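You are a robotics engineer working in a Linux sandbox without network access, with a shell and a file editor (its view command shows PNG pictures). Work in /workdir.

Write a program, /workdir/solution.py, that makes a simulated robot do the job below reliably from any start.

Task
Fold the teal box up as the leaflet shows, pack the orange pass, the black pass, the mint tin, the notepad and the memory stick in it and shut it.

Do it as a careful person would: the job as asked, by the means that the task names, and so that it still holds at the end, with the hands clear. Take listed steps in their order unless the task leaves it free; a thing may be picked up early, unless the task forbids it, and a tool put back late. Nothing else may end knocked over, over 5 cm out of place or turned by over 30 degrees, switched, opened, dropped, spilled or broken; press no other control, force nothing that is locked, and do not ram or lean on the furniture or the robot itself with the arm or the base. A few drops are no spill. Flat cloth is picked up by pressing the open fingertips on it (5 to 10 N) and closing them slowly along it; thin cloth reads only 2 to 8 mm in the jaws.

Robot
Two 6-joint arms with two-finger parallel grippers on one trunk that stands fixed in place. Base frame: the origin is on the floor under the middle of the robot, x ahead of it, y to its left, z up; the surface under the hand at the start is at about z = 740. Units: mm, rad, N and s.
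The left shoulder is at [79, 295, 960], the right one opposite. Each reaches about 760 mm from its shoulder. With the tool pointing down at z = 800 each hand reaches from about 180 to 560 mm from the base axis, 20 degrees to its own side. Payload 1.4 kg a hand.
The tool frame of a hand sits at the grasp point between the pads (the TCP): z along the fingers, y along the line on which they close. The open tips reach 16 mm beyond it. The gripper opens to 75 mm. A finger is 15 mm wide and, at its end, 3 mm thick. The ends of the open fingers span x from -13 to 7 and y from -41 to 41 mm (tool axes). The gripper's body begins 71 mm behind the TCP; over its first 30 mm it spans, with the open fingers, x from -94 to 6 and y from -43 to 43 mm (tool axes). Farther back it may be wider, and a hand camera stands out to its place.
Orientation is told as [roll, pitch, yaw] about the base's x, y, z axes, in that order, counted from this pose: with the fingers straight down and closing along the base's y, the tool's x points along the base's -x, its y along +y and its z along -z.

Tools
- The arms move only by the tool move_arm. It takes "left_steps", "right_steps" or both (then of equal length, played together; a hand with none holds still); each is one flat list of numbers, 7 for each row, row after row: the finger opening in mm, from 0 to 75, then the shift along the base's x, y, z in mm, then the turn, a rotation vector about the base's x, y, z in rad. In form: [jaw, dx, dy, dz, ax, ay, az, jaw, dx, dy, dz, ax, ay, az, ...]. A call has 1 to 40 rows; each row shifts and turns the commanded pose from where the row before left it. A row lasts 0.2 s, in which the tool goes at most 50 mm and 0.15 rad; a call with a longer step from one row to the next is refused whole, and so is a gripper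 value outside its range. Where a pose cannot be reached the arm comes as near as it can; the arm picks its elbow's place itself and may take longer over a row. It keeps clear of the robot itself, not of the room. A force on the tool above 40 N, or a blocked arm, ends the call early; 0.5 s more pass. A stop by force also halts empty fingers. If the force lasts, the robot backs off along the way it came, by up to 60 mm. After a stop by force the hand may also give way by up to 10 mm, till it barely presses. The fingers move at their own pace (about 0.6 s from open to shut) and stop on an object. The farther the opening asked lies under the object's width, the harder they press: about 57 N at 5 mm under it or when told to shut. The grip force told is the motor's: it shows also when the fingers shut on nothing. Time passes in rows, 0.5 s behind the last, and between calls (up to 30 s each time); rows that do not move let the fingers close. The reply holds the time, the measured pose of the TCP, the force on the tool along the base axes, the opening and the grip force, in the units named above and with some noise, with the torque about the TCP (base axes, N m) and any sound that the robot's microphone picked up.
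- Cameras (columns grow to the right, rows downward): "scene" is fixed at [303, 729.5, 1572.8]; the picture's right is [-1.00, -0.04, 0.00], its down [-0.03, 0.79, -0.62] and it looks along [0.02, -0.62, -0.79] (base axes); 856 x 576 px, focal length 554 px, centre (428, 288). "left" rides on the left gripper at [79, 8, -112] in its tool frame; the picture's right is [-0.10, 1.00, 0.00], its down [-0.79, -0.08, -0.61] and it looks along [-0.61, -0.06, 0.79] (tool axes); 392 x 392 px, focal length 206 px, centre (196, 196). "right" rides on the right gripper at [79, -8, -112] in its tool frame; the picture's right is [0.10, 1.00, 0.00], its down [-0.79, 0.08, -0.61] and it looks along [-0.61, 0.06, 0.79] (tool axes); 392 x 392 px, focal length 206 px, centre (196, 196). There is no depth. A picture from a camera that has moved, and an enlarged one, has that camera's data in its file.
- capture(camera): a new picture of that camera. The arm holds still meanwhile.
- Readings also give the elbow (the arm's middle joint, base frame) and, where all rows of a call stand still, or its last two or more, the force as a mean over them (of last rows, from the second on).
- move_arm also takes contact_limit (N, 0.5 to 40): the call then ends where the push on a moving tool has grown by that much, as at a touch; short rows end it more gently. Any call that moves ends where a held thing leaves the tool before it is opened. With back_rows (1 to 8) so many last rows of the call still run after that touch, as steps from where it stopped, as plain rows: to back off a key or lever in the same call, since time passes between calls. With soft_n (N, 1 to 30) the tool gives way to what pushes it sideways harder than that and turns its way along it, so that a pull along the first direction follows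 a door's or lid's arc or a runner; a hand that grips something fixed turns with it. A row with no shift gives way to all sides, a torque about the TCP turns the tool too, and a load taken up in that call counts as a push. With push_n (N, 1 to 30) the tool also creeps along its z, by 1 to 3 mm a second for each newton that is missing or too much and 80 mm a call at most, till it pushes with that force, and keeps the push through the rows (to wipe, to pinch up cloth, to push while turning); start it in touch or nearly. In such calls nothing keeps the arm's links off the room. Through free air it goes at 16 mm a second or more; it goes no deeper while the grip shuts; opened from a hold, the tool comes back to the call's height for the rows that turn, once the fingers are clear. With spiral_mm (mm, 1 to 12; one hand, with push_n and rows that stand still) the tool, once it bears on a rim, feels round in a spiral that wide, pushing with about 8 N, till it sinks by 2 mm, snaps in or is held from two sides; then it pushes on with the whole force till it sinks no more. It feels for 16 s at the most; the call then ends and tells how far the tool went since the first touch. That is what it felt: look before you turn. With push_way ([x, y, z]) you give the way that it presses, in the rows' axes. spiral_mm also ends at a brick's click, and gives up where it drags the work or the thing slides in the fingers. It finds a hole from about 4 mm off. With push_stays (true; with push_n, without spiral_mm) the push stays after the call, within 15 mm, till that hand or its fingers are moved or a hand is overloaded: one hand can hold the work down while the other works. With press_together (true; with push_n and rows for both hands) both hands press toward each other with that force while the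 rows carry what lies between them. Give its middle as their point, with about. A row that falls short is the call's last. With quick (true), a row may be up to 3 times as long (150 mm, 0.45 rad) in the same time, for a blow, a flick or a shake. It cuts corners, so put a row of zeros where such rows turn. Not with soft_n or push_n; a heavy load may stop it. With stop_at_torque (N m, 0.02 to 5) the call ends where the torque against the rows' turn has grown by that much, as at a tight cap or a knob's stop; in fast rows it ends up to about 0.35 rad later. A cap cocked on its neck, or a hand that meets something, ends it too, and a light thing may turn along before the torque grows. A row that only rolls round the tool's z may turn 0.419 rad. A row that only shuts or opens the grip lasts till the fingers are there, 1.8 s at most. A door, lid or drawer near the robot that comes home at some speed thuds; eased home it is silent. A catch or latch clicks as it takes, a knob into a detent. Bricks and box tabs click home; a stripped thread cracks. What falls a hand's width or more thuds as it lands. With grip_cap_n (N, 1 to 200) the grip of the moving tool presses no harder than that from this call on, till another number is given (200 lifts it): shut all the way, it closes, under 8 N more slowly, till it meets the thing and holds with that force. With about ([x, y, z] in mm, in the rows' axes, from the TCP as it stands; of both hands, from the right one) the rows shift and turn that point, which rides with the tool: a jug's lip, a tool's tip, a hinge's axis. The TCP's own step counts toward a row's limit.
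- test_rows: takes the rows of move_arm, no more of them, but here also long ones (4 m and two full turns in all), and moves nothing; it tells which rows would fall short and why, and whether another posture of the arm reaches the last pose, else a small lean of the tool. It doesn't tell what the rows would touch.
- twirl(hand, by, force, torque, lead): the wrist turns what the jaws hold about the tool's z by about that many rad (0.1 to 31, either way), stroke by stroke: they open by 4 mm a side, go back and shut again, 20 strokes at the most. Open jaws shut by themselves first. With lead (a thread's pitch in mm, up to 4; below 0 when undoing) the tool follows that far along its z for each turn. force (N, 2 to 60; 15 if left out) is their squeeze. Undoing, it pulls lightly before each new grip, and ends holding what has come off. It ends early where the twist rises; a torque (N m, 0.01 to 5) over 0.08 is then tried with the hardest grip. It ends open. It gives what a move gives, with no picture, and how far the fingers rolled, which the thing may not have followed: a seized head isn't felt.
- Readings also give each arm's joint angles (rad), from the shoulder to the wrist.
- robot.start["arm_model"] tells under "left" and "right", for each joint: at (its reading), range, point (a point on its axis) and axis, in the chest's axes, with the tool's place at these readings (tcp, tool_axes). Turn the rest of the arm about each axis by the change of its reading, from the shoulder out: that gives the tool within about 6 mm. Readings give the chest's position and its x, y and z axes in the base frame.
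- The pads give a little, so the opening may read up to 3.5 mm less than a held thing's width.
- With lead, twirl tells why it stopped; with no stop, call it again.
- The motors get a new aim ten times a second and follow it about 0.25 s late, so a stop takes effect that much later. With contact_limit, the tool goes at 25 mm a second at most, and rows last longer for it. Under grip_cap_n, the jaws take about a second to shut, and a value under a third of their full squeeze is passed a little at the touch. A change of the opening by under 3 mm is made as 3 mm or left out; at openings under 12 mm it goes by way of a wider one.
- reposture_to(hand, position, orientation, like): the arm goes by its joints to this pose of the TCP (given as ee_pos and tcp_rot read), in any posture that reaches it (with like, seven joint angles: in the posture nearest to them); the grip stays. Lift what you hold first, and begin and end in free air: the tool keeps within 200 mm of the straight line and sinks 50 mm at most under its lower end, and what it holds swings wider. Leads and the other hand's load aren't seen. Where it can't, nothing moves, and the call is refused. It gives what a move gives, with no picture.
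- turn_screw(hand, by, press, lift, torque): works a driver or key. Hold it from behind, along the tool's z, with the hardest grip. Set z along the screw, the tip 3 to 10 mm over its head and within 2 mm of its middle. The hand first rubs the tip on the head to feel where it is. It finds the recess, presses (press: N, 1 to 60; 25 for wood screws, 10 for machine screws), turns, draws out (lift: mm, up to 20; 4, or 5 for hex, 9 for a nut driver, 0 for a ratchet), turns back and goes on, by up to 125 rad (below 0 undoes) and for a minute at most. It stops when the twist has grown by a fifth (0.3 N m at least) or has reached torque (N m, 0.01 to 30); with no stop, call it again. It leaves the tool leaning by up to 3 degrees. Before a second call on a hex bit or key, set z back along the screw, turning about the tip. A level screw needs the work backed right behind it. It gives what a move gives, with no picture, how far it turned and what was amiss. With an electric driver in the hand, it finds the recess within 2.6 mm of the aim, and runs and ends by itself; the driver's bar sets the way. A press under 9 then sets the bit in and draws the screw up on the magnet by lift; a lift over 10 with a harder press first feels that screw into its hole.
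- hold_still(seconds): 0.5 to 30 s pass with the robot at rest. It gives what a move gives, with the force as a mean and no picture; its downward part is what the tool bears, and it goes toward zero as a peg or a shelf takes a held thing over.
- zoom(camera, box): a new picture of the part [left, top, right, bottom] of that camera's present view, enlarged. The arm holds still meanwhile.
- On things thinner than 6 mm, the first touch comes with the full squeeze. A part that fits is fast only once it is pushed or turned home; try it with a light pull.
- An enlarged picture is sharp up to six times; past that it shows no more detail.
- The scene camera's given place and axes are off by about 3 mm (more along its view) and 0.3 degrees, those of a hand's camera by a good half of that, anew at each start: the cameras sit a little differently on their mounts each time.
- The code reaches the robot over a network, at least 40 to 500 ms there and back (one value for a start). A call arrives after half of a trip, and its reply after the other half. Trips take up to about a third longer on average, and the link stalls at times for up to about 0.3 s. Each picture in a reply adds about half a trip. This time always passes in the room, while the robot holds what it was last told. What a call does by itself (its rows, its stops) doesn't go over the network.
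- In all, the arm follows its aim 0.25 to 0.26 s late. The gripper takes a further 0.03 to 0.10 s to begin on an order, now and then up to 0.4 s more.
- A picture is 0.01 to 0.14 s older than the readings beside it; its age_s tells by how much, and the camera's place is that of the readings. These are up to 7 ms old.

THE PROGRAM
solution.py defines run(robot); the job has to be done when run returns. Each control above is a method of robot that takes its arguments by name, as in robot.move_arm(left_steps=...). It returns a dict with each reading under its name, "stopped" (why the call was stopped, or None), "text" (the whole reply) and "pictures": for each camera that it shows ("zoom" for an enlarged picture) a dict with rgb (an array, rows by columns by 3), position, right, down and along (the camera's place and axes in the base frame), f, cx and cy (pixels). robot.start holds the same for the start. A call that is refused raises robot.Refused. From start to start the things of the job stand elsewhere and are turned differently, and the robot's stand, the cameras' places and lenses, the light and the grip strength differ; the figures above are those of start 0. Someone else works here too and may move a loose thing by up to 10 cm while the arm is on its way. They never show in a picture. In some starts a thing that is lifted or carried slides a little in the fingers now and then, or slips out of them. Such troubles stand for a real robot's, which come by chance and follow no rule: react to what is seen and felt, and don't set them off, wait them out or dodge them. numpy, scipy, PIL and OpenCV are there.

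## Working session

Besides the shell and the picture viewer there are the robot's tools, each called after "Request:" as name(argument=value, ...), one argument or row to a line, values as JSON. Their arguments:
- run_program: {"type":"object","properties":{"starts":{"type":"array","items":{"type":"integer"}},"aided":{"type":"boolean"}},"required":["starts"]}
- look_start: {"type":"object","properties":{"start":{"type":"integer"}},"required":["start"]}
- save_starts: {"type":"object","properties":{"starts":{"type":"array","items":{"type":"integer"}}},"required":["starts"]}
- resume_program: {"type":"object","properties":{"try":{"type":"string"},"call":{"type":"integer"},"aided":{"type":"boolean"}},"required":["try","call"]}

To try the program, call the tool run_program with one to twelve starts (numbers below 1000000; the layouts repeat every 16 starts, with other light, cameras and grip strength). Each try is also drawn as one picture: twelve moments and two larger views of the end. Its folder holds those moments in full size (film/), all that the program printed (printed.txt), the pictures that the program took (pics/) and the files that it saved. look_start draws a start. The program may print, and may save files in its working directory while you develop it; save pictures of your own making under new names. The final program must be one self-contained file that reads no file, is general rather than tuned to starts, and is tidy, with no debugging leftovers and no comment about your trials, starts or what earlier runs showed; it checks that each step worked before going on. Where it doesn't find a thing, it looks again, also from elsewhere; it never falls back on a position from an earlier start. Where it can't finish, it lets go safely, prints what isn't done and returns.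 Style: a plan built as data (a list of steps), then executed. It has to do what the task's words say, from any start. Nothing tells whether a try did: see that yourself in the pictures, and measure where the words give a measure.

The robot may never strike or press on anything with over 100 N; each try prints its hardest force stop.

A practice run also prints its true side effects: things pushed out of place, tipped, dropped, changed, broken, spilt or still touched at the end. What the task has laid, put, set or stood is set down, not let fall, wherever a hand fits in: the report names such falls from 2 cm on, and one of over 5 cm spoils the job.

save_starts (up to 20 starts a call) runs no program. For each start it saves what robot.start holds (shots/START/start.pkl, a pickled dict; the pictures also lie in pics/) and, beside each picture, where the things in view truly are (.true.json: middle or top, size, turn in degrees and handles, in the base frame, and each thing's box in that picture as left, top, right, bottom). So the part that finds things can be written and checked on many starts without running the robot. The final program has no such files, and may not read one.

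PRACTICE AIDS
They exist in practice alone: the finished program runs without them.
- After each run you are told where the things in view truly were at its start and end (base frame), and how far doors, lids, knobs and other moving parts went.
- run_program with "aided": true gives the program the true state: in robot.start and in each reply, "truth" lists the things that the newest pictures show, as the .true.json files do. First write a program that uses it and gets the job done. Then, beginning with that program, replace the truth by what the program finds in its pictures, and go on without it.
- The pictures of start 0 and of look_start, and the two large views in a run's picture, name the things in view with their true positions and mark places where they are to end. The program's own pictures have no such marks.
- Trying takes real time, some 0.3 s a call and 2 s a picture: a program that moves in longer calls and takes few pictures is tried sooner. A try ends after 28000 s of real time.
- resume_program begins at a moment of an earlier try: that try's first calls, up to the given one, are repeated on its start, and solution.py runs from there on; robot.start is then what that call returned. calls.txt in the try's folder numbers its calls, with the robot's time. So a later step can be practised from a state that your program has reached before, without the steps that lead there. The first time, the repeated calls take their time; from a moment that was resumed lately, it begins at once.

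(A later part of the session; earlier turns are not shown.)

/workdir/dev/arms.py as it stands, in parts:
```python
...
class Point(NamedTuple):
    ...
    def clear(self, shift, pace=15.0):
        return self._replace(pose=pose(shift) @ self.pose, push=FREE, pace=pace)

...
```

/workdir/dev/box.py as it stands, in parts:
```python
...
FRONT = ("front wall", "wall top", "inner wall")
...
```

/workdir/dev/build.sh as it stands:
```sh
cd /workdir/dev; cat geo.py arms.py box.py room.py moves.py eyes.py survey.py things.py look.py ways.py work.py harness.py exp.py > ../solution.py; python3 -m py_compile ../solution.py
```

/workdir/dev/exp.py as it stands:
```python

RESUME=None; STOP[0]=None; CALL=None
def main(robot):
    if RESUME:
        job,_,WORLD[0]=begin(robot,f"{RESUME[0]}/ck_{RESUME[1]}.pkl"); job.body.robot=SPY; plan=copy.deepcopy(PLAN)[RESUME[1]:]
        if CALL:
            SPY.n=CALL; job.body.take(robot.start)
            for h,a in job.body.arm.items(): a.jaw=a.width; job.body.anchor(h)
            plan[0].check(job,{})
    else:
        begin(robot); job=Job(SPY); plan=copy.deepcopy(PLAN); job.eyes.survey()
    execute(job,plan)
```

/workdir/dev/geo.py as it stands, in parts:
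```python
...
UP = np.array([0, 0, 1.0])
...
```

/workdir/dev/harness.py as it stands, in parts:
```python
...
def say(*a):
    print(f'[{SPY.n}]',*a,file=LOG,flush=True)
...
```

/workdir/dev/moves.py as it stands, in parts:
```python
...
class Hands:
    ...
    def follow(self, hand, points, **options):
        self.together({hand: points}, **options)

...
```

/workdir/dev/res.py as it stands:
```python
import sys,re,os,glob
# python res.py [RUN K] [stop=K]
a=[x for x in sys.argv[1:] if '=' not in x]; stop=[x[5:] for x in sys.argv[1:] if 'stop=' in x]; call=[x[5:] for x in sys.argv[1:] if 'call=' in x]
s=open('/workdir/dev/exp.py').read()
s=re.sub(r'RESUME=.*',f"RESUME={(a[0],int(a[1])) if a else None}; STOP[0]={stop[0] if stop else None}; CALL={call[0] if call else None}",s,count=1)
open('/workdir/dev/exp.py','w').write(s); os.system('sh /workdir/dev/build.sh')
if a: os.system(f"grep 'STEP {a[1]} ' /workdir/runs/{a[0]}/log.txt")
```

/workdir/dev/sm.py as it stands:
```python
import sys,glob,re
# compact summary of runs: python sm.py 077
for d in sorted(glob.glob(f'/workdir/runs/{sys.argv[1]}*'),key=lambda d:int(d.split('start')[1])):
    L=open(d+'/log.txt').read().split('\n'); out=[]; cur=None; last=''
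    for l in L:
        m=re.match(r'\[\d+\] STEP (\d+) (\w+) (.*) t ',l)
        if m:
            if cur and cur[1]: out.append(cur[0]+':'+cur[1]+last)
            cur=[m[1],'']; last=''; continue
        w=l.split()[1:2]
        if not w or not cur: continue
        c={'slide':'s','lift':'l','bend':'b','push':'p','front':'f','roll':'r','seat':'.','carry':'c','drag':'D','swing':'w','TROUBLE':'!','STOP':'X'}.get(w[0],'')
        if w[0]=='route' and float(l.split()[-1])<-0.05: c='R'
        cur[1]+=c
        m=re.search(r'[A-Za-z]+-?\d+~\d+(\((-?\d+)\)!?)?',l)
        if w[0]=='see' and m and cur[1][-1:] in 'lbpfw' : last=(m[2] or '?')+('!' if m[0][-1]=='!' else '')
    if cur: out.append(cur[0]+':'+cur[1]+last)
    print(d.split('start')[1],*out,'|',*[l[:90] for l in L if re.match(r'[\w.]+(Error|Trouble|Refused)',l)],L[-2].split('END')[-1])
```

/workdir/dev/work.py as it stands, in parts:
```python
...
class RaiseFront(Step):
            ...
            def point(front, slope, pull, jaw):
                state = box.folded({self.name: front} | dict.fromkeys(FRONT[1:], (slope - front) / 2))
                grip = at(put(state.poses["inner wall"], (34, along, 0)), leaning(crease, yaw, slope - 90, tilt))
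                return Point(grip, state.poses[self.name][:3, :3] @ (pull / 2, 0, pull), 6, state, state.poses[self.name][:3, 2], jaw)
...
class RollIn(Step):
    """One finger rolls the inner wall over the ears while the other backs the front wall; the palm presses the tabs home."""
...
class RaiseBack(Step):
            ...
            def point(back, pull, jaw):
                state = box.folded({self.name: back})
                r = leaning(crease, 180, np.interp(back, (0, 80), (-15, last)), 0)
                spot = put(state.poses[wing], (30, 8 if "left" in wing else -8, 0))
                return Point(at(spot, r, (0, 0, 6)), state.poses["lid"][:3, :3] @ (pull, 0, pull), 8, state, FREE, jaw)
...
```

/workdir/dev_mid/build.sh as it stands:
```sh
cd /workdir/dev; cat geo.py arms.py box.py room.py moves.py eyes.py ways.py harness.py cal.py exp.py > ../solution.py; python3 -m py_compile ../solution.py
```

```bash
cd /workdir/dev; cat look.py things.py; cat dry.py load.py ed.py
```

```text
# ---------------------------------------------------------------- looking

class Eyes:
    """Keeps the room as the cameras show it."""

    def __init__(self, hands):
        self.hands, self.body, self.room = hands, hands.body, hands.room
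        self.wide = View(self.body.robot.start["pictures"]["scene"])
        self.off = dict.fromkeys(HANDS, np.eye(4))

    def take(self, camera, points=None):
        """A picture that is ready for matching; the scene's is enlarged to some points."""
        crop = None
        if camera == "scene" and points is not None:
            px, size = self.wide.project(points).reshape(-1, 2), vec(*self.wide.teal.shape[::-1])
            half = size * np.clip(((np.ptp(px, axis=0) + 50) / size).max(), 0.25, 1) / 2
            middle = np.clip((px.min(0) + px.max(0)) / 2, half, size - half)
            crop = np.r_[middle - half, middle + half].round().tolist()
        view = self.body.look(camera, crop)
        keep(self.hands, camera, view)  # DEV
        prepare(view, [balls(arm, arm.now(), arm.width)[0] for arm in self.body.arm.values()], self.room.box)
        view.camera = camera
        if camera == "scene":
            view.pivot, view.spread = view.pose[:3, 3].copy(), np.repeat((0.5, 0.0008), 3)
        else:
            view.pivot, view.spread = put(self.body.arm[camera].now(), TIP), np.repeat((1.8, 0.007), 3)
        return view

    def visit(self, hand, target, away=220, swing=0):
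        """Takes a hand to where its camera sees a point from above, and gives that picture; None where it can't."""
        arm, options = self.hands.arm[hand], []
        for yaw, lean, more in grid((0, -25, 25, -50, 50, -80, 80), (0, 15, 30, 45), (0, 50, 110)):
            heading = bearing(arm, target)
            goal = looking(arm, target, tool(heading + swing + yaw, lean, heading), away + more)
            centres, inside = balls(arm, goal, 75)
            room = min(1, self.room.score(centres, inside), box_room(centres, self.room.box) / 3)
            options.append((room - abs(yaw) / 300 - lean / 150 - more / 400, room, goal))
        _, room, goal = max(options, key=score_of)
        if room < 0.3:
            return None
        other = self.hands.arm[OTHER[hand]]
        crowded = apart(balls(arm, goal, 75)[0], balls(other, other.goal, 75)[0]).min() < 70
        self.hands.arrive((PARK if crowded else {}) | {hand: goal}, {hand: 75})
        return self.take(hand)

    def survey(self):
        """Finds the blank, the errors of the scene camera and of the arms, the leaflet and the loose things."""
        for _ in range(3):
            self.hands.arrive(PARK)
            self.room.box, share = find_blank(self.take("scene"))
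            view = self.take("scene", self.room.box.corners())
            self.room.box = blank = locate(view, self.room.box, (0.01, 1e-5))[0]
            self.body.scene = locate(view, blank, (3, 0.005))[1] @ self.body.scene
            world(blank)  # DEV
            ahead = [self.calibrate(hand) for hand in HANDS] if share > 0.4 else [None]
            if all(ahead):
                break
        else:
            raise Trouble("the flat box wasn't found")
        leaflet = find_leaflet(ahead + [self.take("scene")], blank)
        if leaflet is not None:
            self.room.things["leaflet"] = leaflet
        self.seek(list(LOOKS))
        self.room.edge = min(blank.frame[0, 3] - 160, *(frame[0, 3] - 30 for frame in self.room.things.values()))
        across = [frame[1, 3] for frame in self.room.things.values()]
        self.room.span = min(across) - 60, max(across) + 60
        say("survey edge", round(self.room.edge), *[f"{k[:3]}{xyyaw(f).round()}" for k, f in self.room.things.items()])

    def calibrate(self, hand):
        """Learns an arm's errors from pictures of the flat blank. If they agree, gives a picture of what lies beyond it."""
        arm, shots, view = self.hands.arm[hand], [], None
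        for goal in survey_poses(arm, self.room):
            self.hands.arrive({hand: goal}, {hand: 75})
            shot = self.take(hand)
            edges = match_outline(shot, self.room.box)
            if edges:
                shots.append((shot, edges))
                if len(shots) in (1, 3):
                    fit_arm(arm, shots)
        while len(shots) > 4 and not view:
            misfit = fit_arm(arm, shots)
            shots.pop(misfit.argmax())
            if misfit.max() < 0.8:
                self.hands.arrive({hand: pose((330, 230 * arm.side, 1010), tool(-20 * arm.side, 48, -20 * arm.side))})
                view = self.take(hand)
        self.hands.arrive(PARK)
        return view

    def spot(self, name, view, least=0.68):
        """Notes where a picture shows a thing. Gives the likeness, or 0 where that is too little."""
        likeness, frame = find_thing(view, name, self.room.box) if view else (0, None)
        if likeness > least:
            self.room.things[name] = frame
        if view: spotted(name, view, likeness, frame)  # DEV
        return likeness * (likeness > least)

    def seek(self, names):
        """Looks for things from more and more places, till all are found."""
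        def pictures():
            self.hands.arrive(PARK, dict.fromkeys(HANDS, 75))
            yield from map(self.take, ("scene", *HANDS))
            box = self.room.box
            for hand in HANDS:
                yield self.visit(hand, box.frame[:3, 3], 280)
            for (x, y), (hand, arm) in grid([(560, 400), (330, 420), (560, 120), (280, 120), (450, 600)], self.hands.arm.items()):
                yield self.visit(hand, vec(x, y * arm.side, TABLE), 330)

        for view in pictures():
            names = [name for name in names if not self.spot(name, view)]
            if not names:
                return
        raise Trouble(f"the {' and the '.join(names)} can't be found")

    def inspect(self, name):
        """Finds a thing and takes a close look at it."""
        likeness = 0
        for swing in (0, 40, -40):
            place = self.room.things[name][:3, 3]
            likeness = self.spot(name, self.visit(nearer(place), place, 200, swing), likeness or 0.68) or likeness
            if likeness > 0.78:
                return
            if not likeness:
                self.seek([name])

    def see(self, ranges=None, visits=4):
        """Brings the box up to date. Ranges are the limits of the angles that may have changed much."""
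        ranges, box = ranges or {}, self.room.box
        loose = [name for names in ranges for name in np.atleast_1d(names)]
        spread = np.r_[25, 25, 8, [0.3 if box.latched and name in LATCHED else 25 if name in loose else 1.5 if abs(box.angles[name]) < 3 else 3 for name in NAMES[1:]]]
        near = [hand for hand, arm in self.body.arm.items() if distance(arm.goal, PARK[hand]) > 50]
        views = [self.take(camera, box.corners()) for camera in near + ["scene"]]
        for visit in range(visits + 1):
            found, covariance, corrections, sought, seen = fit(search(box, views, ranges), box, spread, views)
            unsure = [names for names in ranges if not settled(found, np.atleast_1d(names), covariance, sought, seen)]
            lost = seen.sum() < max(40, 0.5 * sought.sum())
            saw(found, views, ranges, covariance, corrections, sought, seen)  # DEV
            if visit == visits or not lost and (not unsure or visit >= 2):
                break
            panel = "floor" if lost else np.atleast_1d(unsure[0])[-1]
            target = found.corners()[NAMES.index(panel)].mean(0)
            view = self.visit((nearer(target), OTHER[nearer(target)])[visit % 2], target, 290 if lost else 210, 40 * (visit // 2))
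            views += [view] * bool(view)
        self.room.box = found
        self.off |= {view.camera: inv(correction) for view, correction in zip(views, corrections)}

    def move_for(self, hand, planned=HOME):
        """What takes strokes from where they were planned to the box, as this hand has to aim at it."""
        return self.off[hand] @ self.room.box.frame @ inv(planned)


def settled(box, names, covariance, sought, seen):
    """Whether the pictures tell well enough how far these creases are folded together."""
    pick = np.isin(NAMES, names)
    weights, angle = np.r_[0, 0, pick], sum(box.angles[name] for name in names)
    matters = 1 if "ear" in names[0] or angle > 40 else 0.5
    return np.sqrt(weights @ covariance @ weights) * matters < 3.5 and seen[pick].sum() >= 0.4 * sought[pick].sum()


def bearing(arm, point):
    return np.degrees(np.arctan2(point[1] - 300 * arm.side, point[0] - 60))


def stretch(frame):
    """How far a place lies from the nearer shoulder."""
    return np.hypot(frame[0, 3] - 60, abs(frame[1, 3]) - 300)


def nearer(point):
    return "left" if point[1] > 0 else "right"


# ---------------------------------------------------------------- finding the loose things and the leaflet

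# Each thing's hue (None for black), and the blocks of it that have this colour: lowest and highest corner.
_PASS = [((-26, -42, 11), (26, 35, 12)), ((-33.5, -10.5, 3), (33.5, 10.5, 16))]
LOOKS = {"orange pass": ((11, 36), _PASS), "black pass": (None, _PASS), "mint tin": ((100, 165), [((-30, -23, 12), (30, 23, 19))]),
         "notepad": ((42, 75), [((-25.5, -19, 0), (25.5, 19, 18))]), "memory stick": ((-20, 10), [((-35, -15, 0), (35, 15, 18))])}


def coloured(view, name):
    """The outlines of the patches in a picture that have a thing's colour."""
    hue, saturation, value = cv2.split(cv2.cvtColor(cv2.GaussianBlur(view.rgb, (0, 0), 0.7), cv2.COLOR_RGB2HSV))
    if LOOKS[name][0]:
        low, high = LOOKS[name][0]
        masks = [((hue - low) % 360 < high - low) & (saturation > (0.27 if name == "mint tin" else 0.42)) & (value > 22)]
    else:
        around = np.minimum(cv2.morphologyEx(value, cv2.MORPH_CLOSE, np.ones((81, 81))), 205)
        masks = [(value < share * around) & (view.tint < 0.2 * value + 6) for share in (0.3, 0.42, 0.56)]
    outlines = lambda mask: cv2.findContours(mask.astype(np.uint8), cv2.RETR_EXTERNAL, cv2.CHAIN_APPROX_NONE)[0]
    for mask in masks:
        for outline in outlines(mask & (view.hidden < 0.5)):
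            size = np.sqrt(cv2.contourArea(outline))
            if size > 5:
                brush = cv2.getStructuringElement(cv2.MORPH_ELLIPSE, (7, 7)) if size > 40 else np.ones((3, 3))
                yield from outlines(cv2.morphologyEx(cv2.fillPoly(np.zeros(mask.shape, np.uint8), [outline], 1), cv2.MORPH_OPEN, brush))


def on_level(view, px, z):
    ray = view.pose[:3, :3] @ np.r_[(px - view.centre) / view.f, 1]
    return view.pose[:3, 3] + ray * (z - view.pose[2, 3]) / min(ray[2], -0.01)


def ground(box, point):
    """The height on which a thing lies at a place."""
    return TABLE + CARD * (box.distances(vec(*point[:2], TABLE + 1))[0] < 1)


def find_thing(view, name, box):
    """How well a thing's shape fits the best patch of its colour (0 to 1), and its frame there."""
    blocks = np.array([grid(*zip(*block)) for block in LOOKS[name][1]], float)
    raised = box.corners()[..., 2].max(1) > TABLE + 25
    shown = np.pad((view.hidden < 0.5) & (silhouette(box, view, view.pose, some=raised) == 0), 30)
    best = (0.0, None)
    for outline in coloured(view, name):
        middle = on_level(view, outline.mean((0, 1)), TABLE + 13)
        area = cv2.contourArea(outline) * (put(inv(view.pose), middle)[2] / view.f) ** 2
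        if not (len(outline) > 20 and 0.25 < area / np.prod(SIZES[name][:2]) < 2.5 and 120 < middle[0] < 900 and -660 < middle[1] < 760):
            continue
        corner, z = outline.min((0, 1)) - 30, ground(box, middle)
        patch = cv2.fillPoly(np.zeros(np.ptp(outline, axis=(0, 1))[::-1] + 60, np.uint8), [outline - corner], 1)
        counted = shown[corner[1] + 30:, corner[0] + 30:][:len(patch), :patch.shape[1]] | patch

        def overlap(place):
            frame, shape = pose((*place[:2], z), rot((0, 0, np.radians(place[2])))), np.zeros_like(patch)
            for px in view.project(put(frame, blocks)) - corner:
                cv2.fillConvexPoly(shape, cv2.convexHull((16 * px).astype(np.int32)), 1, shift=4)
            both, either, either_shown = map(np.count_nonzero, (shape & patch, shape | patch, (shape | patch) & counted))
            return both / (0.3 * either + 0.7 * either_shown), frame, place

        fits = [overlap(vec(*middle[:2], yaw)) for yaw in range(0, 360, 20)]
        for step, count in ((6, 12), (4, 8), (3, 6), (3, 4), (2, 4), (2, 4), (2, 3), (1, 3), (1, 2), (1, 2), (1, 2), (0.5, 2), (0.5, 1)):
            fits = [max([f] + [overlap(f[2] + step * way) for way in np.r_[np.eye(3), -np.eye(3)]], key=score_of) for f in fits]
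            fits = sorted(fits, key=score_of)[-count:]
        best = max(best, fits[0][:2], key=score_of)
    return best


def find_leaflet(views, box):
    """The leaflet's frame: that of the leaning plane on which its teal drawings lie alike in several pictures."""
    drawings = [view.teal * (1 - view.hidden) * (1 - cv2.dilate(silhouette(box, view, view.pose), np.ones((9, 9)))) for view in views]
    spots = np.array(grid([0], range(-520, 521, 8), range(15, 260, 8)), float)
    best = (0, None)
    for x, yaw in grid(np.arange(box.frame[0, 3] + 100, 900, 6), np.radians(range(-24, 25, 3))):
        frame = flat_pose(x, 0, yaw) @ pose(r=rot((0, np.radians(27), 0)))
        votes = sum(sample(teal, view.project(put(frame, spots))) for teal, view in zip(drawings, views)) > 1.5
        best = max(best, (votes.sum(), frame, votes), key=score_of)
    return best[1] @ pose((0, np.percentile(spots[best[2], 1], (1, 99)).mean(), 0)) if best[0] > 60 else None
from load import *
from lay import truth
LEAF={0:(648,12,-12),1:(620,76,-9),2:(720,-5,0),3:(650,-93,-12),4:(780,-47,12),5:(616,-37,3),6:(740,50,3),7:(686,-58,-15),8:(645,-190,-4),9:(660,-9,-6),10:(698,155,-6),11:(635,184,-3),12:(600,-80,14),13:(586,120,2),14:(656,135,0),15:(635,-25,3)}
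def setup(n):
    class R: start=pickle.load(open(f'../shots/{n}/start.pkl','rb'))
    job=Job(R); T=truth(n); room=job.room
    F=lambda k: flat_pose(*T[k]['centre'][:2],np.radians(T[k]['yaw']))
    room.box=Box(F('teal box')); room.things={k:F(k) for k in LOOKS}
    x,y,a=LEAF[n]; room.things['leaflet']=flat_pose(x,y,np.radians(a))@pose(r=rot((0,np.radians(27),0)))
    room.edge=min(room.box.frame[0,3]-160,*(f[0,3]-30 for f in room.things.values()))
    ac=[f[1,3] for f in room.things.values()]; room.span=min(ac)-60,max(ac)+60
    return job
def dry(n):
    job=setup(n); room=job.room; out=[]; m.say=lambda *a: 0
    def carry(name,goals):
        s,st=job.hands.best(carries(room.box,name,room.things[name],goals),None,np.eye(4),[k for k,f in room.things.items() if f[2,3]>TABLE]) if goals else (0,[])
        if st: room.things[name]=st[0].how[1]
        out.append(f"{name[:3]}{'>' if st and st[0].how[1][2,3]==TABLE else ''}{s*100:.0f}"); return bool(st)
    def slide(frame):
        for name in room.in_the_way(job.path_to(frame)[1:]): carry(name,job.free_spots(name,job.path_to(frame)))
        boxes=job.path_to(frame)
        s,_=job.hands.best(presses("lid", grid((-60, 0, 60), (200, 275)), boxes, 9, 4),presses("floor", grid((-55, 0, 55), (-45, 10)), boxes, 9, 4), np.eye(4))
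        out.append(f'[{ints(xyyaw(frame))}:{s*100:.0f}]'); room.box=boxes[-1]
    job.slide=slide; t=time.time()
    for k,step in enumerate(PLAN):
        job.content,job.ahead=.55,PLAN[k+1:k+1+step.ahead]
        if isinstance(step,Fetch):
            for _ in range(3):
                if step.lack(room)<=0: break
                if isinstance(step,Pack) and carry(step.name,step.goals(room.box.frame)): room.laid.add(step.name); continue
                if not carry(step.name,job.free_spots(step.name,[room.box.folded({"back wall": 0, "lid": 0})])):
                    f=room.things[step.name]; w=drags(room.box,step.name,f,bearing(job.hands.arm[nearer(f[:3,3])],f[:,3]))
                    s,st=job.hands.best(w,None,np.eye(4)) if w else (0,[]); out.append(f'DRAG{s*100:.0f}')
                    if st: room.things[step.name]=pose(st[0].press[1].pose[:3,3]-st[0].press[0].pose[:3,3])@f; room.things[step.name][2,3]=TABLE
            continue
        try: job.settle(step); s=job.hands.best(*step.ways(Box(HOME,room.box.angles),room),room.box.frame@inv(HOME))[0]
        except Trouble: s=-1
        out.append(f"{SHORT[step.name]}{s*100:.0f}"); room.box=room.box.folded(step.result)
    print(n,*out,f'{time.time()-t:.0f}s',flush=True)
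if __name__=='__main__':
    for n in sys.argv[1].split(','): dry(int(n))
import sys,pickle,types,glob,json,time
import numpy as np
PARTS=open('/workdir/dev/build.sh').read().split('cat ')[1].split(' >')[0].split()
m=types.ModuleType('solmod'); sys.modules['solmod']=m
exec(compile(''.join(open('/workdir/dev/'+p).read() for p in PARTS),'/workdir/solution.py','exec'),m.__dict__)
m.say=lambda *a: print(*a)
globals().update({k:v for k,v in m.__dict__.items() if not k.startswith('__')})
from tools import sheet
np.set_printoptions(precision=1,suppress=True,linewidth=200)
def views(run):
    V=pickle.load(open(glob.glob(f'/workdir/runs/{run}')[0]+'/views.pkl','rb'))
    return V
def rgb(v): return cv2.imdecode(v['picture']['rgb'],1)
def mkview(v):
    w=View(v['picture']|{'rgb':rgb(v)}); w.pose=v['pose']; prepare(w,v['arms'],Box(v['frame'],v['angles']))
    if v['camera']=='scene': w.pivot,w.spread=w.pose[:3,3].copy(),np.repeat((.5,.0008),3)
    else: w.pivot,w.spread=v['tips'][v['camera']],np.repeat((1.8,.007),3)
    return w
def sub(f,*pairs):
    s=open(f).read()
    for a,b in zip(pairs[::2],pairs[1::2]):
        if isinstance(a,tuple):
            i=s.index(a[0]); j=s.index(a[1],i) if a[1] else len(s); s=s[:i]+b+s[j:]
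        else:
            assert s.count(a)==1,(s.count(a),a); s=s.replace(a,b)
    open(f,'w').write(s)
```

```bash
cd /workdir/dev; python sm.py 080; ls /workdir/runs | tail -12; df -h /workdir | tail -1
```

```text
17 4:c 5:slll58 6:p-44 7:ssll54 8:sp-44 9:sp-27 10:p94 11:sssp-22 12:p99 13:sllllll58 14:f42 15:r.. 16:lllb94 17:slllb90 18:lllb85 20:c 21:c 22:c 23:c 24:c 30:w? |  cpu 92 clock 1473.9
19 1:c 4:c 5:lll60 6:p-42 7:sll55 8:p-44 9:sp-20 10:sp92 11:sp-20 12:p100 13:sllll60 14:f41 15:r... 16:lllb94 17:slllb88 18:llllb78 19:s 20:c 21:c 22: | solmod.Trouble: the mint tin doesn't stay as it should  cpu 78 clock None
21 5:sllll59 6:p-20 7:sssslsl52 8:p-43 9:csp-33 10:p94 11:sp-19 12:p100 13:slllll59 14:f44 15:sr.. 16:lllb94 17:sllllbb95 18:llb84 19:s 20:c 21:c 22:c 23:c 24:c 30:w181 |  cpu 102 clock 1552.3
22 1:DD 2:c 4:Dc 5:sllll60 6:p-25 7:slll58 8:p-41 9:p-20 10:p93 11:ssp-15 12:p103 13:llllll59 14:f42 15:sr. 16:lllb95 17:ssllllb88 18:lllb83! 20:c 21:c 22:c 23:c 24:c 30:w179 |  cpu 92 clock 1568.4
23 4:c 5:slll60 6:p-41 7:sslll56 8:p-43 9:sp-25 10:p93 11:sp-24 12:p98 13:lllll48 14:f45 15:r... 16:lllb95 17:sslllllb91 18:lllb86 19:s 20:c 21:c 22:c 23:c 24:c 30:w!RwRRwR93 | solmod.Trouble: the lid doesn't stay as it should  cpu 104 clock None
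25 5:sllll58 6:p-43 7:sllll59 8:p-44 9:p-25 10:p94 11:sp-24 12:p101 13:slslllll61 14:f44 15:r......r.X!r.X!r.X! | solmod.Trouble: the front wall doesn't stay as it should  cpu 63 clock None
26 1:c 5:X!ll55 6:p-42 7:cssX!ll57 8:p-41 9:sp-21 10:p100 11:sp-21 12:p94 13:sllll50 14:f42 15:r.. 16:slllb94 17:slllb92 18:lllllb86 19:ss 20:c 21:c 22:c 23:c 24:c 26:c 30:wwRw!? | solmod.Trouble: the lid doesn't stay as it should  cpu 100 clock None
30 1:c 3:c 5:slll60 6:p-43 7:sll58 8:p-45 9:p-24 10:sp91 11:ssp-22 12:p91 13:lllllll52 14:f42 15:sr.. 16:lllb94 17:ssllllllb92 18:llb86! 19:s 20:c 21:c 22:c 23:c 24:c 30:w!172 |  cpu 102 clock 1736.4
077_start6
077_start9
078_start4
079_start4
080_start17
080_start19
080_start21
080_start22
080_start23
080_start25
080_start26
080_start30
/dev/vda        252G   13G   70G  15% /
```

```bash
cd /workdir/runs; for s in 17 21 22 23 26 30; do echo == $s; sed -n '/STEP 30/,$p' 080_start$s/log.txt | cut -c1-170 | head -28; done
```

```text
== 17
[716] STEP 30 Shut lid t 1412 cpu 90
[716]  settle [0.82] l(-90, 32, -18, 0) r(90, 0, 0) 
[721]  see lrs 440/537 377,-48,-11 e2,0,0 l1,3,0 r0,-2,1
[725]   swing [382.0, -46.0] t0 Lid58 Lw90 Rw94 Fl85 T86 [ 3. -2. -1.]
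[727]   71 [382.0, -46.0] t0 Lid73 Lw90 Rw94 Fl85 T86 [ 3. -2.  2.]
[729]   tuck [382.0, -45.0] t0 Lid81 Lw90 Rw94 Fl101 T86 [ 2. -4.  3.] [1. 0. 1.]
[730]   tuck [382.0, -44.0] t0 Lid85 Lw90 Fl97 T86 [ 2. -5.  3.] [2. 1. 2.]
[732]   86 [382.0, -44.0] t0 Lid90 Lw90 Fl90 T86 [ 3. -4.  4.]
[734]   91 [382.0, -44.0] t0 Lid92 Lw90 Fl89 T86 [ 1. -2. -2.]
[738]  see lrs 297/366 378,-45,-11 e2,2,0 l0,-1,0 r-1,-2,0 B177~0 B92~1 Lid85~1(88)
[740] END cpu 92 clock 1473.9
== 21
[752] STEP 30 Shut lid t 1487 cpu 98
[752]  settle [0.92] l(-90, 32, 0, 40) r(90, 0, 0) 
[757]  see lrs 507/653 402,-8,-2 e2,0,0 l0,3,0 r-1,-2,0
[761]   swing [402.0, -16.0] t0 Lid60 Lw89 Fl84 T85 [1. 1. 1.]
[763]   71 [402.0, -16.0] t0 Lid72 Lw89 Fl84 T85 [ 1. -2.  2.]
[765]   tuck [402.0, -10.0] t0 Lid82 Lw89 Fl97 T85 [ 2. -2.  3.] [ 3. -2.  2.]
[766]   tuck [402.0, -10.0] t0 Lid86 Lw89 Fl94 T85 [ 2. -2.  3.] [ 4. -1.  1.]
[768]   86 [402.0, -10.0] t0 Lid90 Lw89 Fl89 T85 [ 2. -3.  2.]
[770]   91 [402.0, -10.0] t0 Lid93 Lw89 Fl87 T84 [ 2. -1. -1.]
[774]  see lrs 238/309 403,-1,-1 e2,3,0 l-3,1,2 r0,-3,1 B181~1 B90~1 Lid91~1(93)
[776]  see lrsl 334/427 402,-2,-1 e2,1,0 l-3,1,2 r-1,-4,1 l1,1,2 B181~1(181) B90~1(88) Lid91~1(93)
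[778] END cpu 102 clock 1552.3
== 22
[778] STEP 30 Shut lid t 1505 cpu 88
[778]  settle [0.82] l(-90, 32, -18, 0) r(90, 0, 0) 
[783]  see lrs 378/560 396,-19,-20 e2,-1,0 l1,1,0 r-2,-3,1 Lid12~1(-2)! Fl109~2(83)!
[787]   swing [392.0, -17.0] t0 B90 Lid58 Lw89 Rw95 Fl83 T80 [ 2. -0. -1.]
[789]   71 [392.0, -17.0] t0 B90 Lid71 Lw89 Rw95 Fl83 T80 [ 2. -1. -1.]
[791]   tuck [392.0, -17.0] t0 B88 Lid80 Lw88 Rw95 Fl101 T80 [ 1. -3.  1.] [1. 1. 1.]
[792]   tuck [392.0, -16.0] t0 B88 Lid83 Lw88 Rw95 Fl99 T80 [ 0. -4.  0.] [3. 0. 1.]
[794]   86 [392.0, -16.0] t0 Lid88 Lw88 Rw95 Fl91 T80 [ 1. -2.  1.]
[796]   91 [392.0, -16.0] t0 Lid92 Lw88 Rw95 Fl88 T80 [1. 1. 0.]
[800]  see lrs 217/272 396,-17,-20 e2,2,0 l0,0,0 r-2,-2,0 B183~5 B90~1 Lid93~5(91)
[803]  see lrsr 302/370 396,-17,-20 e1,0,0 l0,0,0 r-2,-2,0 r-1,0,1 B181~1(179) B90~1(88) Lid92~1(91)
[804] END cpu 92 clock 1568.4
== 23
[739] STEP 30 Shut lid t 1575 cpu 84
[739]  settle [1.0] l(-90, 32, 0, 0) r(90, 0, 0) 
[744]  see lrs 434/620 359,-93,-10 e2,-2,0 l-1,3,0 r-1,-4,1 Lid19~1(-2)!
[748]   swing [356.0, -93.0] t0 Lid59 Lw91 Rw94 Fl86 T80 [-1.  2.  0.]
[750]   71 [356.0, -93.0] t0 Lid72 Lw91 Rw94 Fl86 T80 [-1.  2.  2.]
[752]   tuck [356.0, -92.0] t0 Lid81 Lw91 Rw94 Fl100 T80 [-0. -0.  3.] [1. 1. 3.]
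[753]   tuck [356.0, -91.0] t0 Lid85 Lw91 Rw94 Fl99 T80 [-0. -1.  2.] [2. 0. 2.]
[755]   86 [356.0, -91.0] t0 Lid89 Lw91 Rw94 Fl91 T80 [-0.  0.  2.]
[757]   91 [356.0, -91.0] t0 Lid92 Lw91 Rw94 Fl88 T80 [0. 2. 1.]
[761]  see lrs 274/324 358,-91,-10 e1,2,0 l2,-1,-1 r-1,-1,0 B174~0 B91~1 Lid83~1(86)
[764]  see lrsr 274/380 358,-91,-10 e14,-125,-23 l2,-1,-1 r-1,-1,0 r0,0,0 B174~0 B91~1 Lid83~1(72)!
[767]  see lrsrl 271/496 358,-91,-10 e49,-8,-17 l2,-1,-1 r0,-2,0 r0,0,0 l-1,0,-1 B174~0(121)! B91~1(59)! Lid83~1(61)!
[767]  settle [-1.0] 
[767] TROUBLE the arms have no room
[775]  see ls 106/137 290,-128,0 e5,-1,0 l3,1,2 B121~1(120) B59~1(59) Lid62~1(61) Fl92~2(86)
[775]  settle [0.91] l(-90, 32, 0, 0) r(90, 0, 45) 
[775] route -0.25
[780]  see lrs 172/274 287,-127,1 e2,0,1 l3,0,-5 r1,0,0 Fl92~3(86)
[780]  settle [0.91] l(-90, 32, 0, 0) r(90, 0, 45) 
[785]   swing [283.0, -140.0] t27 Lid60 Lw88 Rw94 Fl86 T94 [ -0.  31. -76.]
[787]   71 [283.0, -149.0] t36 Lid58 Lw85 Rw94 Fl86 T93 [  -3.   57. -100.]
[789]   tuck [283.0, -149.0] t37 Lid57 Lw85 Rw94 Fl94 T93 [  -3.   60. -106.] [ 3. -1.  1.]
[790]   tuck [283.0, -150.0] t38 Lid56 Lw86 Rw94 Fl88 T93 [  -3.   64. -110.] [ 4. -2.  2.]
[792]   86 [283.0, -150.0] t38 Lid56 Lw90 Rw96 Fl69 T93 [  -4.   68. -113.]
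[796]  see lrs 211/330 286,-153,3 e3,0,0 l3,1,-3 r1,-1,1 B111~0 B53~1 Lid58~1(57) Fl75~1(69)
[799]  see lrsr 249/533 286,-153,2 e4,0,0 l4,1,1 r2,-1,0 r1,1,2 B109~1(91)! B53~1(42)! Lid56~1(48) Lw81~1(90)! Fl92~3(70)!
[799] route -0.49
[802]  see lrsrl 265/593 286,-152,2 e8,3,1 l5,1,-1 r0,-2,2 r0,2,2 l4,-5,0 B101~1(114)! B53~1(37)! Lid48~1(77)! Lb90~2(102)! Lw83~1(92)! Rw89~1(95) Fl86~1(74)!
== 26
[749] STEP 30 Shut lid t 1469 cpu 90
[749]  settle [1.0] r(90, 32, 0, 0) l(-90, 0, 0) 
[754]  see lrs 453/567 363,95,-172 e2,0,0 l0,1,1 r0,-3,0
[758]   swing [363.0, 91.0] t0 B91 Lid62 Lw92 Rw91 Fl86 T81 [-1.  2.  6.]
[760]   71 [363.0, 92.0] t0 B91 Lid74 Lw92 Rw91 Fl86 T81 [-1.  4.  5.]
[762]   tuck [363.0, 92.0] t0 B86 Lid79 Lw92 Rw91 Fl80 T81 [-2.  9. -4.] [ 1. -3. -8.]
[763]   tuck [363.0, 92.0] t0 B86 Lid79 Lw92 Rw91 Fl80 T81 [ -2.  10. -12.] [  1.  -2. -14.]
[765]   86 [365.0, 104.0] t0 Lid84 Lw92 Rw91 Fl55 T81 [-4. -5. -7.]
[767]   91 [365.0, 104.0] t0 Lid88 Lw92 Rw91 Fl11 T81 [ -4.  -7. -10.]
[771]  see lrs 217/363 364,106,-171 e1,-1,0 l1,1,0 r1,-1,0 B124~0 B68~1 Lid55~1(57) Fl92~3(37)!
[771]  settle [1.0] r(90, 32, 0, 0) l(-90, 0, 0) 
[776]  see lrs 129/342 369,78,-171 e5,-29,0 l1,0,1 r0,0,0 Lid54~2(77)! Fl91~2(107)!
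[778]  see lrsl 289/551 365,106,-171 e1,-1,0 l1,0,0 r0,1,0 l-1,-1,3 B64~1(21)! Lid56~2(77)! Fl93~3(107)!
[782]  see lrs 166/350 365,106,-171 e1,-1,0 l0,0,0 r0,0,0 Lid57~2(77)! Fl93~3(107)!
[785]  see lrsl 245/470 365,106,-171 e0,5,-2 l0,0,0 r0,0,0 l-1,0,1 Lid57~2(77)! Fl93~3(107)!
[790]  see lrs 187/364 363,114,-170 e1,-2,0 l0,-1,1 r1,2,1 Lid61~2(68) Fl93~3(50)!
[790]  settle [1.0] r(90, 32, 0, 0) l(-90, 0, 0) 
[795]   swing [366.0, 123.0] t2 Lid65 Lw92 Rw90 Fl50 T85 [-13.  50. -43.]
[797]   71 [343.0, 229.0] t0 B52 Lid65 Lw91 Rw90 Fl50 T86 [-3.  1. -4.]
[799]   tuck [342.0, 237.0] t0 B52 Lid66 Lw91 Rw90 Fl50 [-4.  2. -4.] [ 2.  3. -0.]
[800]   tuck [341.0, 243.0] t0 B51 Lid66 Lw91 Rw90 Fl50 [-4.  3. -4.] [ 2.  4. -0.]
[802]   86 [338.0, 256.0] t0 B42 Lid74 Lw91 Fl50 T86 [-2.  5.  2.]
[804]   91 [335.0, 268.0] t0 B31 Lid52 T86 [11. 26. 46.]
[808]  see lrs 184/246 333,277,-169 e0,1,0 l0,0,-1 r3,-1,-1 B89~0 B38~1 Lid52~2(52) Fl89~3(49)!
[808]  settle [0.35] r(90, 40, 18, 0) l(-90, 0, 0) 
[808] route -0.19
[813]  see lrs 199/401 335,274,-169 e1,-2,0 l1,0,0 r-1,4,0 Lw96~3(91) Fl83~2(49)!
[815]  see lrsl 299/543 336,275,-169 e2,-1,0 l1,1,0 r-1,5,0 l-1,-2,2 B35~1(22)! Fl83~2(49)!
== 30
[769] STEP 30 Shut lid t 1656 cpu 97
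[769]  settle [0.82] l(-90, 32, -18, 0) r(90, 0, 0) 
[774]  see lrs 321/510 345,-21,-12 e5,0,1 l1,2,-1 r0,-3,1 Lid4~1(-2)
[774]  settle [0.82] l(-90, 32, -18, 0) r(90, 0, 0) 
[780]   swing [343.0, -24.0] t0 Lid60 Lw91 Rw94 Fl86 T79 [-1.  2.  2.]
[782]   71 [343.0, -24.0] t0 Lid73 Lw91 Rw94 Fl86 T79 [-1.  1.  3.]
[784]   tuck [343.0, -23.0] t0 Lid82 Lw91 Rw94 Fl106 T79 [-1.  0.  2.] [1. 0. 3.]
[785]   tuck [343.0, -23.0] t0 Lid85 Lw91 Rw94 Fl102 T79 [-1.  0.  2.] [2. 1. 3.]
[787]   86 [343.0, -23.0] t0 Lid90 Lw91 Fl90 T79 [-1.  1.  2.]
[789]   91 [343.0, -23.0] t0 Lid92 Lw91 Fl89 T79 [-2.  4. -1.]
[793]  see lrs 199/254 345,-20,-13 e4,2,0 l3,0,-1 r0,-3,0 B174~0 B92~1 Lid82~1(85)
[795]  see lrsl 295/369 344,-20,-13 e3,0,0 l2,0,-2 r0,-3,0 l2,1,1 B174~0(172) B92~1(87) Lid82~1(85)
[795]  settle [-1.0] 
[795] TROUBLE the arms have no room
[804]  see lrs 279/384 342,-20,-13 e1,0,0 l0,1,-1 r-1,-1,-2 B176~0(172) B98~1(87)! Lid78~0(85)
[806] END cpu 102 clock 1736.4
```

```bash
cd /workdir/runs; for s in 17 19 21 22 23 25 26 30; do echo == $s; sed -n '/STEP 15/,/STEP 16/p' 080_start$s/log.txt | grep -E "roll|swung|pinch|seat" | cut -c1-130 | head -12; done
```

```text
== 17
[455]   roll 37.0 90.5 93.3 52.5 [-2.  4. -7.]
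[456]   swung 12.5 90.5 69.5 110.5 [ -2.   3. -15.]
[457]   pinch 8.8 90.1 68.2 111.8 [ -1.   5. -16.]
[464]   seat 18 9.6 10.0 8.4 89.9 69.4 109.2 
[466]   seat 24 9.0 9.5 5.5 89.8 86.5 94.0 heard: click, click
== 19
[390]   roll 36.8 90.3 98.1 47.2 [-1.  2. -6.]
[391]   swung 20.3 90.6 79.0 86.6 [ -1.  -3. -12.]
[392]   pinch 8.8 90.1 70.0 110.0 [ -1.   2. -14.]
[399]   seat 18 9.6 10.5 7.4 89.8 69.8 108.1 
[401]   seat 24 8.5 9.1 22.0 89.7 78.5 101.8 
[402]   seat 28 8.799999999999999 9.1 22.3 89.7 80.3 100.1 heard: click, click
== 21
[478]   roll 37.6 90.5 90.0 58.6 [-1.  1. -3.]
[479]   swung 13.0 90.5 70.0 110.0 [-2.  0. -9.]
[480]   pinch 8.8 90.0 70.0 110.1 [ -2.   3. -10.]
[487]   seat 18 9.6 10.1 6.7 89.9 69.4 109.3 
[489]   seat 24 8.9 9.4 4.7 89.6 85.8 94.6 heard: click, click
== 22
[484]   roll 36.0 90.5 98.1 47.8 [-0.  1. -7.]
[485]   swung 19.1 90.6 75.4 92.4 [ -1.  -3. -14.]
[486]   pinch 8.6 90.0 70.4 109.7 [  0.   2. -15.]
[496]   seat 18 9.6 9.4 5.9 89.7 80.3 100.1 heard: click, click
== 23
[410]   roll 36.4 90.5 98.1 51.5 [-0.  1. -1.]
[411]   swung 12.9 90.5 69.6 110.4 [-1.  0. -8.]
[412]   pinch 8.8 90.0 69.3 110.7 [-1.  2. -9.]
[419]   seat 18 9.6 8.5 45.6 90.0 71.0 109.2 
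[421]   seat 24 10.5 10.5 1.3 89.9 69.6 108.7 
[423]   seat 28 9.399999999999999 8.5 54.1 89.7 80.3 100.1 heard: click, click
== 25
[413]   roll 36.5 90.0 97.7 47.9 [ 1. -1. -6.]
[414]   swung 17.5 90.6 71.8 98.9 [  0.  -4. -12.]
[415]   pinch 8.7 90.0 70.1 110.0 [  1.   1. -14.]
[419]   seat 18 9.6 10.3 4.9 89.8 69.6 108.6 
[424]   seat 24 8.7 8.4 59.7 90.0 69.8 110.3 
[426]   seat 28 9.700000000000001 9.9 8.2 89.9 69.6 108.8 
[428]   seat 30 9.200000000000001 9.9 7.8 89.9 69.5 109.0 
[430]   seat 32 8.700000000000001 9.9 7.1 89.9 69.5 109.2 
[432]   seat 32 8.200000000000001 8.4 42.3 90.0 70.2 109.9 
[446]   roll 35.0 73.9 49.7 63.3 [  1.   4. -37.]
[447]   swung 6.5 70.5 52.6 62.5 [  2. -14. -38.]
[448]   pinch 6.8 68.5 63.5 51.9 [  1. -10. -41.]
== 26
[425]   roll 37.4 90.5 98.2 46.3 [ 1. -1. -5.]
[426]   swung 12.3 90.5 70.0 110.1 [ -0.  -1. -12.]
[427]   pinch 8.8 90.0 70.0 110.1 [  0.  -3. -13.]
[434]   seat 18 9.6 10.6 7.8 89.8 69.8 108.0 
[436]   seat 24 8.4 9.1 20.5 89.7 80.4 100.0 heard: click, click
== 30
[456]   roll 36.3 90.5 28.4 118.8 [ 3. -0. -7.]
[457]   swung 15.1 90.5 49.3 124.1 [  3.  -2. -14.]
[458]   pinch 8.6 90.5 57.7 121.4 [  3.   1. -15.]
[462]   seat 18 9.6 9.9 5.4 90.4 58.5 119.4 
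[467]   seat 24 9.1 9.7 4.5 89.6 80.7 99.6 heard: click, click
```

```bash
cd /workdir/dev; cp exp.py exp_base.py; cat >> exp.py <<'EOF'
def seat_test(self, hands, arm, point):
    up=point.clear(5*UP,6)
    for cap,cmd in ((7.5,6.5),(10,6.5),(10,8),(12,6.5),(12,8),(14,6.5),(14,8),(10,0),(12,0),(7.5,0),(10,6.5),(12,6.5)):
        hands.follow(arm.hand,[up._replace(jaw=13)]*3,grip_cap_n=cap)
        hands.follow(arm.hand,[up._replace(jaw=cmd)]*6,grip_cap_n=cap)
        say("  cap",cap,cmd,arm.width,arm.squeeze,*map(tangle,FRONT))
    for force in (18,24,28,32):
        hands.follow(arm.hand,[point]*(force==18)+[point._replace(push=-force*UP)]*2)
        say("  seat",force,arm.width,arm.squeeze,*map(tangle,FRONT),hands.body.heard)
        if 'click' in hands.body.heard: break
    hands.follow(arm.hand,[point])
RollIn.seat=seat_test; RollIn.tries=1
EOF
python res.py 080_start25 15 stop=16
```

```text
[405] STEP 15 RollIn front wall t 877 cpu 56
```

Request:
resume_program(
  try="080_start25",
  call=405,
  aided=true,
)

```text
start 25: the program ran to its end; ended at 966 s after 46 calls; force stops 0; side effects: none; picture: runs/081_start25/film.png
truly, at the start (base frame, mm): teal box middle [445.0, -4.0, 741.0], turned -12.0 degrees; orange pass middle [350.0, -358.0, 748.0], turned -114.0 degrees; teal box inside top [445.0, -2.0, 743.0], turned -12.0 degrees; black pass middle [497.0, -427.0, 748.0], turned 24.0 degrees; mint tin middle [320.0, 384.0, 749.0], turned 46.0 degrees; notepad middle [396.0, 506.0, 749.0], turned 95.0 degrees; memory stick middle [506.0, 429.0, 749.0], turned 133.0 degrees; teal box left back ear middle [338.0, 138.0, 741.0], turned to 0.0 degrees (shut 90.0, open 0.0); teal box left lid wing middle [373.0, 251.0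, 741.0], turned to 0.0 degrees (shut 90.0, open 0.0); teal box back wall middle [469.0, 112.0, 741.0], turned to -0.0 degrees (shut 90.0, open 0.0); teal box lid middle [492.0, 222.0, 741.0], turned to 0.0 degrees (shut 90.0, open 0.0); teal box left side middle [314.0, 23.0, 741.0], turned to 0.0 degrees (shut 90.0, open 0.0); teal box lid flap middle [514.0, 328.0, 741.0], turned to 0.0 degrees (shut 90.0, open 0.0); teal box right lid wing middle [613.0, 200.0, 741.0], turned to 0.0 degrees (shut 90.0, open 0.0); teal box right back ear middle [599.0, 84.0, 741.0], turned to 0.0 degrees (shut 90.0, open 0.0); teal box inner wall middle [408.0, -178.0, 741.0], turned to -0.0 degrees (shut 90.0, open 0.0)
truly, at the end (base frame, mm): teal box middle [366.0, -81.0, 742.0], turned -1.0 degrees; orange pass middle [350.0, -358.0, 748.0], turned -114.0 degrees; teal box inside top [366.0, -79.0, 743.0], turned -1.0 degrees; black pass middle [497.0, -427.0, 748.0], turned 24.0 degrees; mint tin middle [320.0, 384.0, 749.0], turned 46.0 degrees; memory stick middle [506.0, 429.0, 749.0], turned 133.0 degrees; teal box wall top middle [365.0, -169.0, 795.0], turned to 89.0 degrees (shut 90.0, open 0.0); teal box right back ear middle [445.0, 1.0, 768.0], turned to 100.5 degrees (shut 90.0, open 0.0); teal box inner wall middle [365.0, -165.0, 769.0], turned to 90.2 degrees (shut 90.0, open 0.0); teal box front wall middle [365.0, -172.0, 768.0], turned to 89.5 degrees (shut 90.0, open 0.0); teal box back wall middle [368.0, 38.0, 742.0], turned to 0.0 degrees (shut 90.0, open 0.0); teal box left back ear middle [290.0, 7.0, 768.0], turned to 93.6 degrees (shut 90.0, open 0.0); teal box right side middle [473.0, -82.0, 768.0], turned to 90.2 degrees (shut 90.0, open 0.0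); teal box left side middle [260.0, -79.0, 768.0], turned to 90.2 degrees (shut 90.0, open 0.0); teal box lid middle [369.0, 151.0, 742.0], turned to -0.0 degrees (shut 90.0, open 0.0); teal box right lid wing middle [492.0, 153.0, 742.0], turned to 0.1 degrees (shut 90.0, open 0.0)
truly, parts that move: teal box left back ear turns from 90 (shut) to 0 (open) degrees: 0 at the start, -77.9 to 157.3 on the way, 93.6 at the end; teal box left lid wing turns from 90 (shut) to 0 (open) degrees: 0 at the start, 0 to 0.1 on the way, 0.1 at the end; teal box back wall turns from 90 (shut) to 0 (open) degrees: -0 at the start, -0 to 2.1 on the way, 0 at the end; teal box lid turns from 90 (shut) to 0 (open) degrees: 0 at the start, 0 to 0.1 on the way, -0 at the end; teal box left side turns from 90 (shut) to 0 (open) degrees: 0 at the start, 0 to 160.7 on the way, 90.2 at the end; teal box lid flap turns from 90 (shut) to 0 (open) degrees: 0 at the start, 0 to 0 on the way, 0 at the end; teal box right lid wing turns from 90 (shut) to 0 (open) degrees: 0 at the start, 0 to 0.1 on the way, 0.1 at the end; teal box right back ear turns from 90 (shut) to 0 (open) degrees: 0 at the start, -75.7 to 168.9 on the way, 100.5 at the end
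```

```bash
cd /workdir/runs; cut -c1-150 081_start25/log.txt
```

```text
[405] STEP 15 RollIn front wall t 877 cpu 1
[405]  settle [0.9] r(90,) l(25, 55, 45, 34, 315) 
[410]  see lrs 332/473 370,-76,-1 e0,2,0 l0,1,0 r-1,1,1 Lf78~2(84)
[413]   roll 36.5 89.7 97.6 48.0 [ 1. -0. -7.]
[414]   swung 17.5 90.6 72.7 97.2 [  1.  -4. -13.]
[415]   pinch 8.7 90.0 69.7 110.3 [  1.   1. -15.]
[419]   cap 7.5 6.5 8.7 24.2 90.0 69.8 110.3
[421]   cap 10 6.5 8.7 26.7 90.0 69.9 110.2
[423]   cap 10 8 8.7 26.2 90.2 69.8 110.3
[425]   cap 12 6.5 10.6 8.0 89.8 69.7 107.5
[427]   cap 12 8 8.7 36.9 90.0 70.0 110.1
[429]   cap 14 6.5 8.7 26.6 90.3 69.6 110.5
[431]   cap 14 8 11.8 9.6 89.8 69.6 105.8
[433]   cap 10 0 11.8 8.4 89.7 69.6 106.0
[435]   cap 12 0 9.1 15.6 90.0 70.1 110.0
[437]   cap 7.5 0 9.9 11.3 89.9 69.5 109.0
[439]   cap 10 6.5 9.1 9.3 90.0 70.3 109.7
[441]   cap 12 6.5 9.9 9.5 89.9 69.4 109.3
[442]   seat 18 9.9 9.6 89.9 69.4 109.3 
[443]   seat 24 9.9 9.3 89.9 69.4 109.3 
[444]   seat 28 9.9 9.2 89.9 69.7 109.1 
[445]   seat 32 9.1 10.6 89.5 90.3 90.2 heard: click, click
[451]  see lrs 179/262 371,-78,0 e1,1,0 l0,1,1 r0,0,1
[451] STEP 16 Fold right lid wing t 964 cpu 3
[451] END cpu 2 clock None
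```

```bash
cd /workdir/runs; sed -n '/STEP 15/,$p' 080_start25/log.txt | sed -n '13,40p' | cut -c1-170
```

```text
[432]   seat 32 8.200000000000001 8.4 42.3 90.0 70.2 109.9 
[438]  see lrs 210/270 371,-78,0 e1,2,0 l0,1,1 r1,-2,1 F49~1(52) T118~2(116) Lf79~3(88)!
[438]  settle [0.9] r(90,) l(25, 55, 45, 34, 315) 
[443]  see lrs 304/398 371,-78,0 e1,2,0 l1,1,0 r0,0,1 Lf79~3(88)!
[446]   roll 35.0 73.9 49.7 63.3 [  1.   4. -37.]
[447]   swung 6.5 70.5 52.6 62.5 [  2. -14. -38.]
[448]   pinch 6.8 68.5 63.5 51.9 [  1. -10. -41.]
[452]   seat 18 9.6 9.1 0.1 65.3 64.3 53.0 
[453] STOP stopped in row 3 (right hand): the force on the tool passed its limit at 40 N (the readings are from after the stop); the commanded pose is now the measured on
[453] TROUBLE an arm was stopped (stopped in row 3 (right hand): the force on the tool passed its limit at 40 N (the readings are from after the stop); the commanded pose
[462]  see lrs 212/277 370,-83,-1 e1,1,0 l1,0,1 r0,-1,1 F52~1(52) T113~2(113) Lf79~3(88)!
[462]  settle [0.88] r(90,) l(25, 55, 45, 34, 315) 
[467]  see lrs 352/429 370,-83,-1 e1,1,0 l0,1,0 r0,-1,0 Lf79~3(88)!
[470]   roll 36.5 73.8 48.4 64.8 [  2.   4. -37.]
[471]   swung 6.1 70.5 51.1 64.3 [  3. -16. -38.]
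[472]   pinch 6.5 68.4 61.4 54.4 [  2. -12. -41.]
[476]   seat 18 9.6 9.9 0.1 65.1 62.5 55.2 
[478] STOP stopped in row 9 (right hand): the force on the tool passed its limit at 40 N (the readings are from after the stop); the commanded pose is now the measured on
[478] TROUBLE an arm was stopped (stopped in row 9 (right hand): the force on the tool passed its limit at 40 N (the readings are from after the stop); the commanded pose
[487]  see lrs 213/268 368,-87,-1 e1,1,0 l1,1,0 r0,-1,1 F52~1(52) T115~2(114) Lf79~3(89)!
[487]  settle [0.87] r(90,) l(25, 55, 45, 34, 315) 
[492]  see lrs 374/430 368,-87,-1 e1,1,0 l1,1,0 r-1,-1,1 Lf79~3(89)!
[495]   roll 36.9 76.2 44.8 68.2 [  1.   1. -36.]
[496]   swung 7.2 71.4 52.0 63.7 [  1. -16. -38.]
[497]   pinch 7.2 69.6 58.7 57.4 [  1. -12. -42.]
[501]   seat 18 9.6 9.9 0.1 66.1 60.3 57.6 
[503] STOP stopped in row 9 (right hand): the force on the tool passed its limit at 41 N (the readings are from after the stop); the commanded pose is now the measured on
[503] TROUBLE an arm was stopped (stopped in row 9 (right hand): the force on the tool passed its limit at 41 N (the readings are from after the stop); the commanded pose
```

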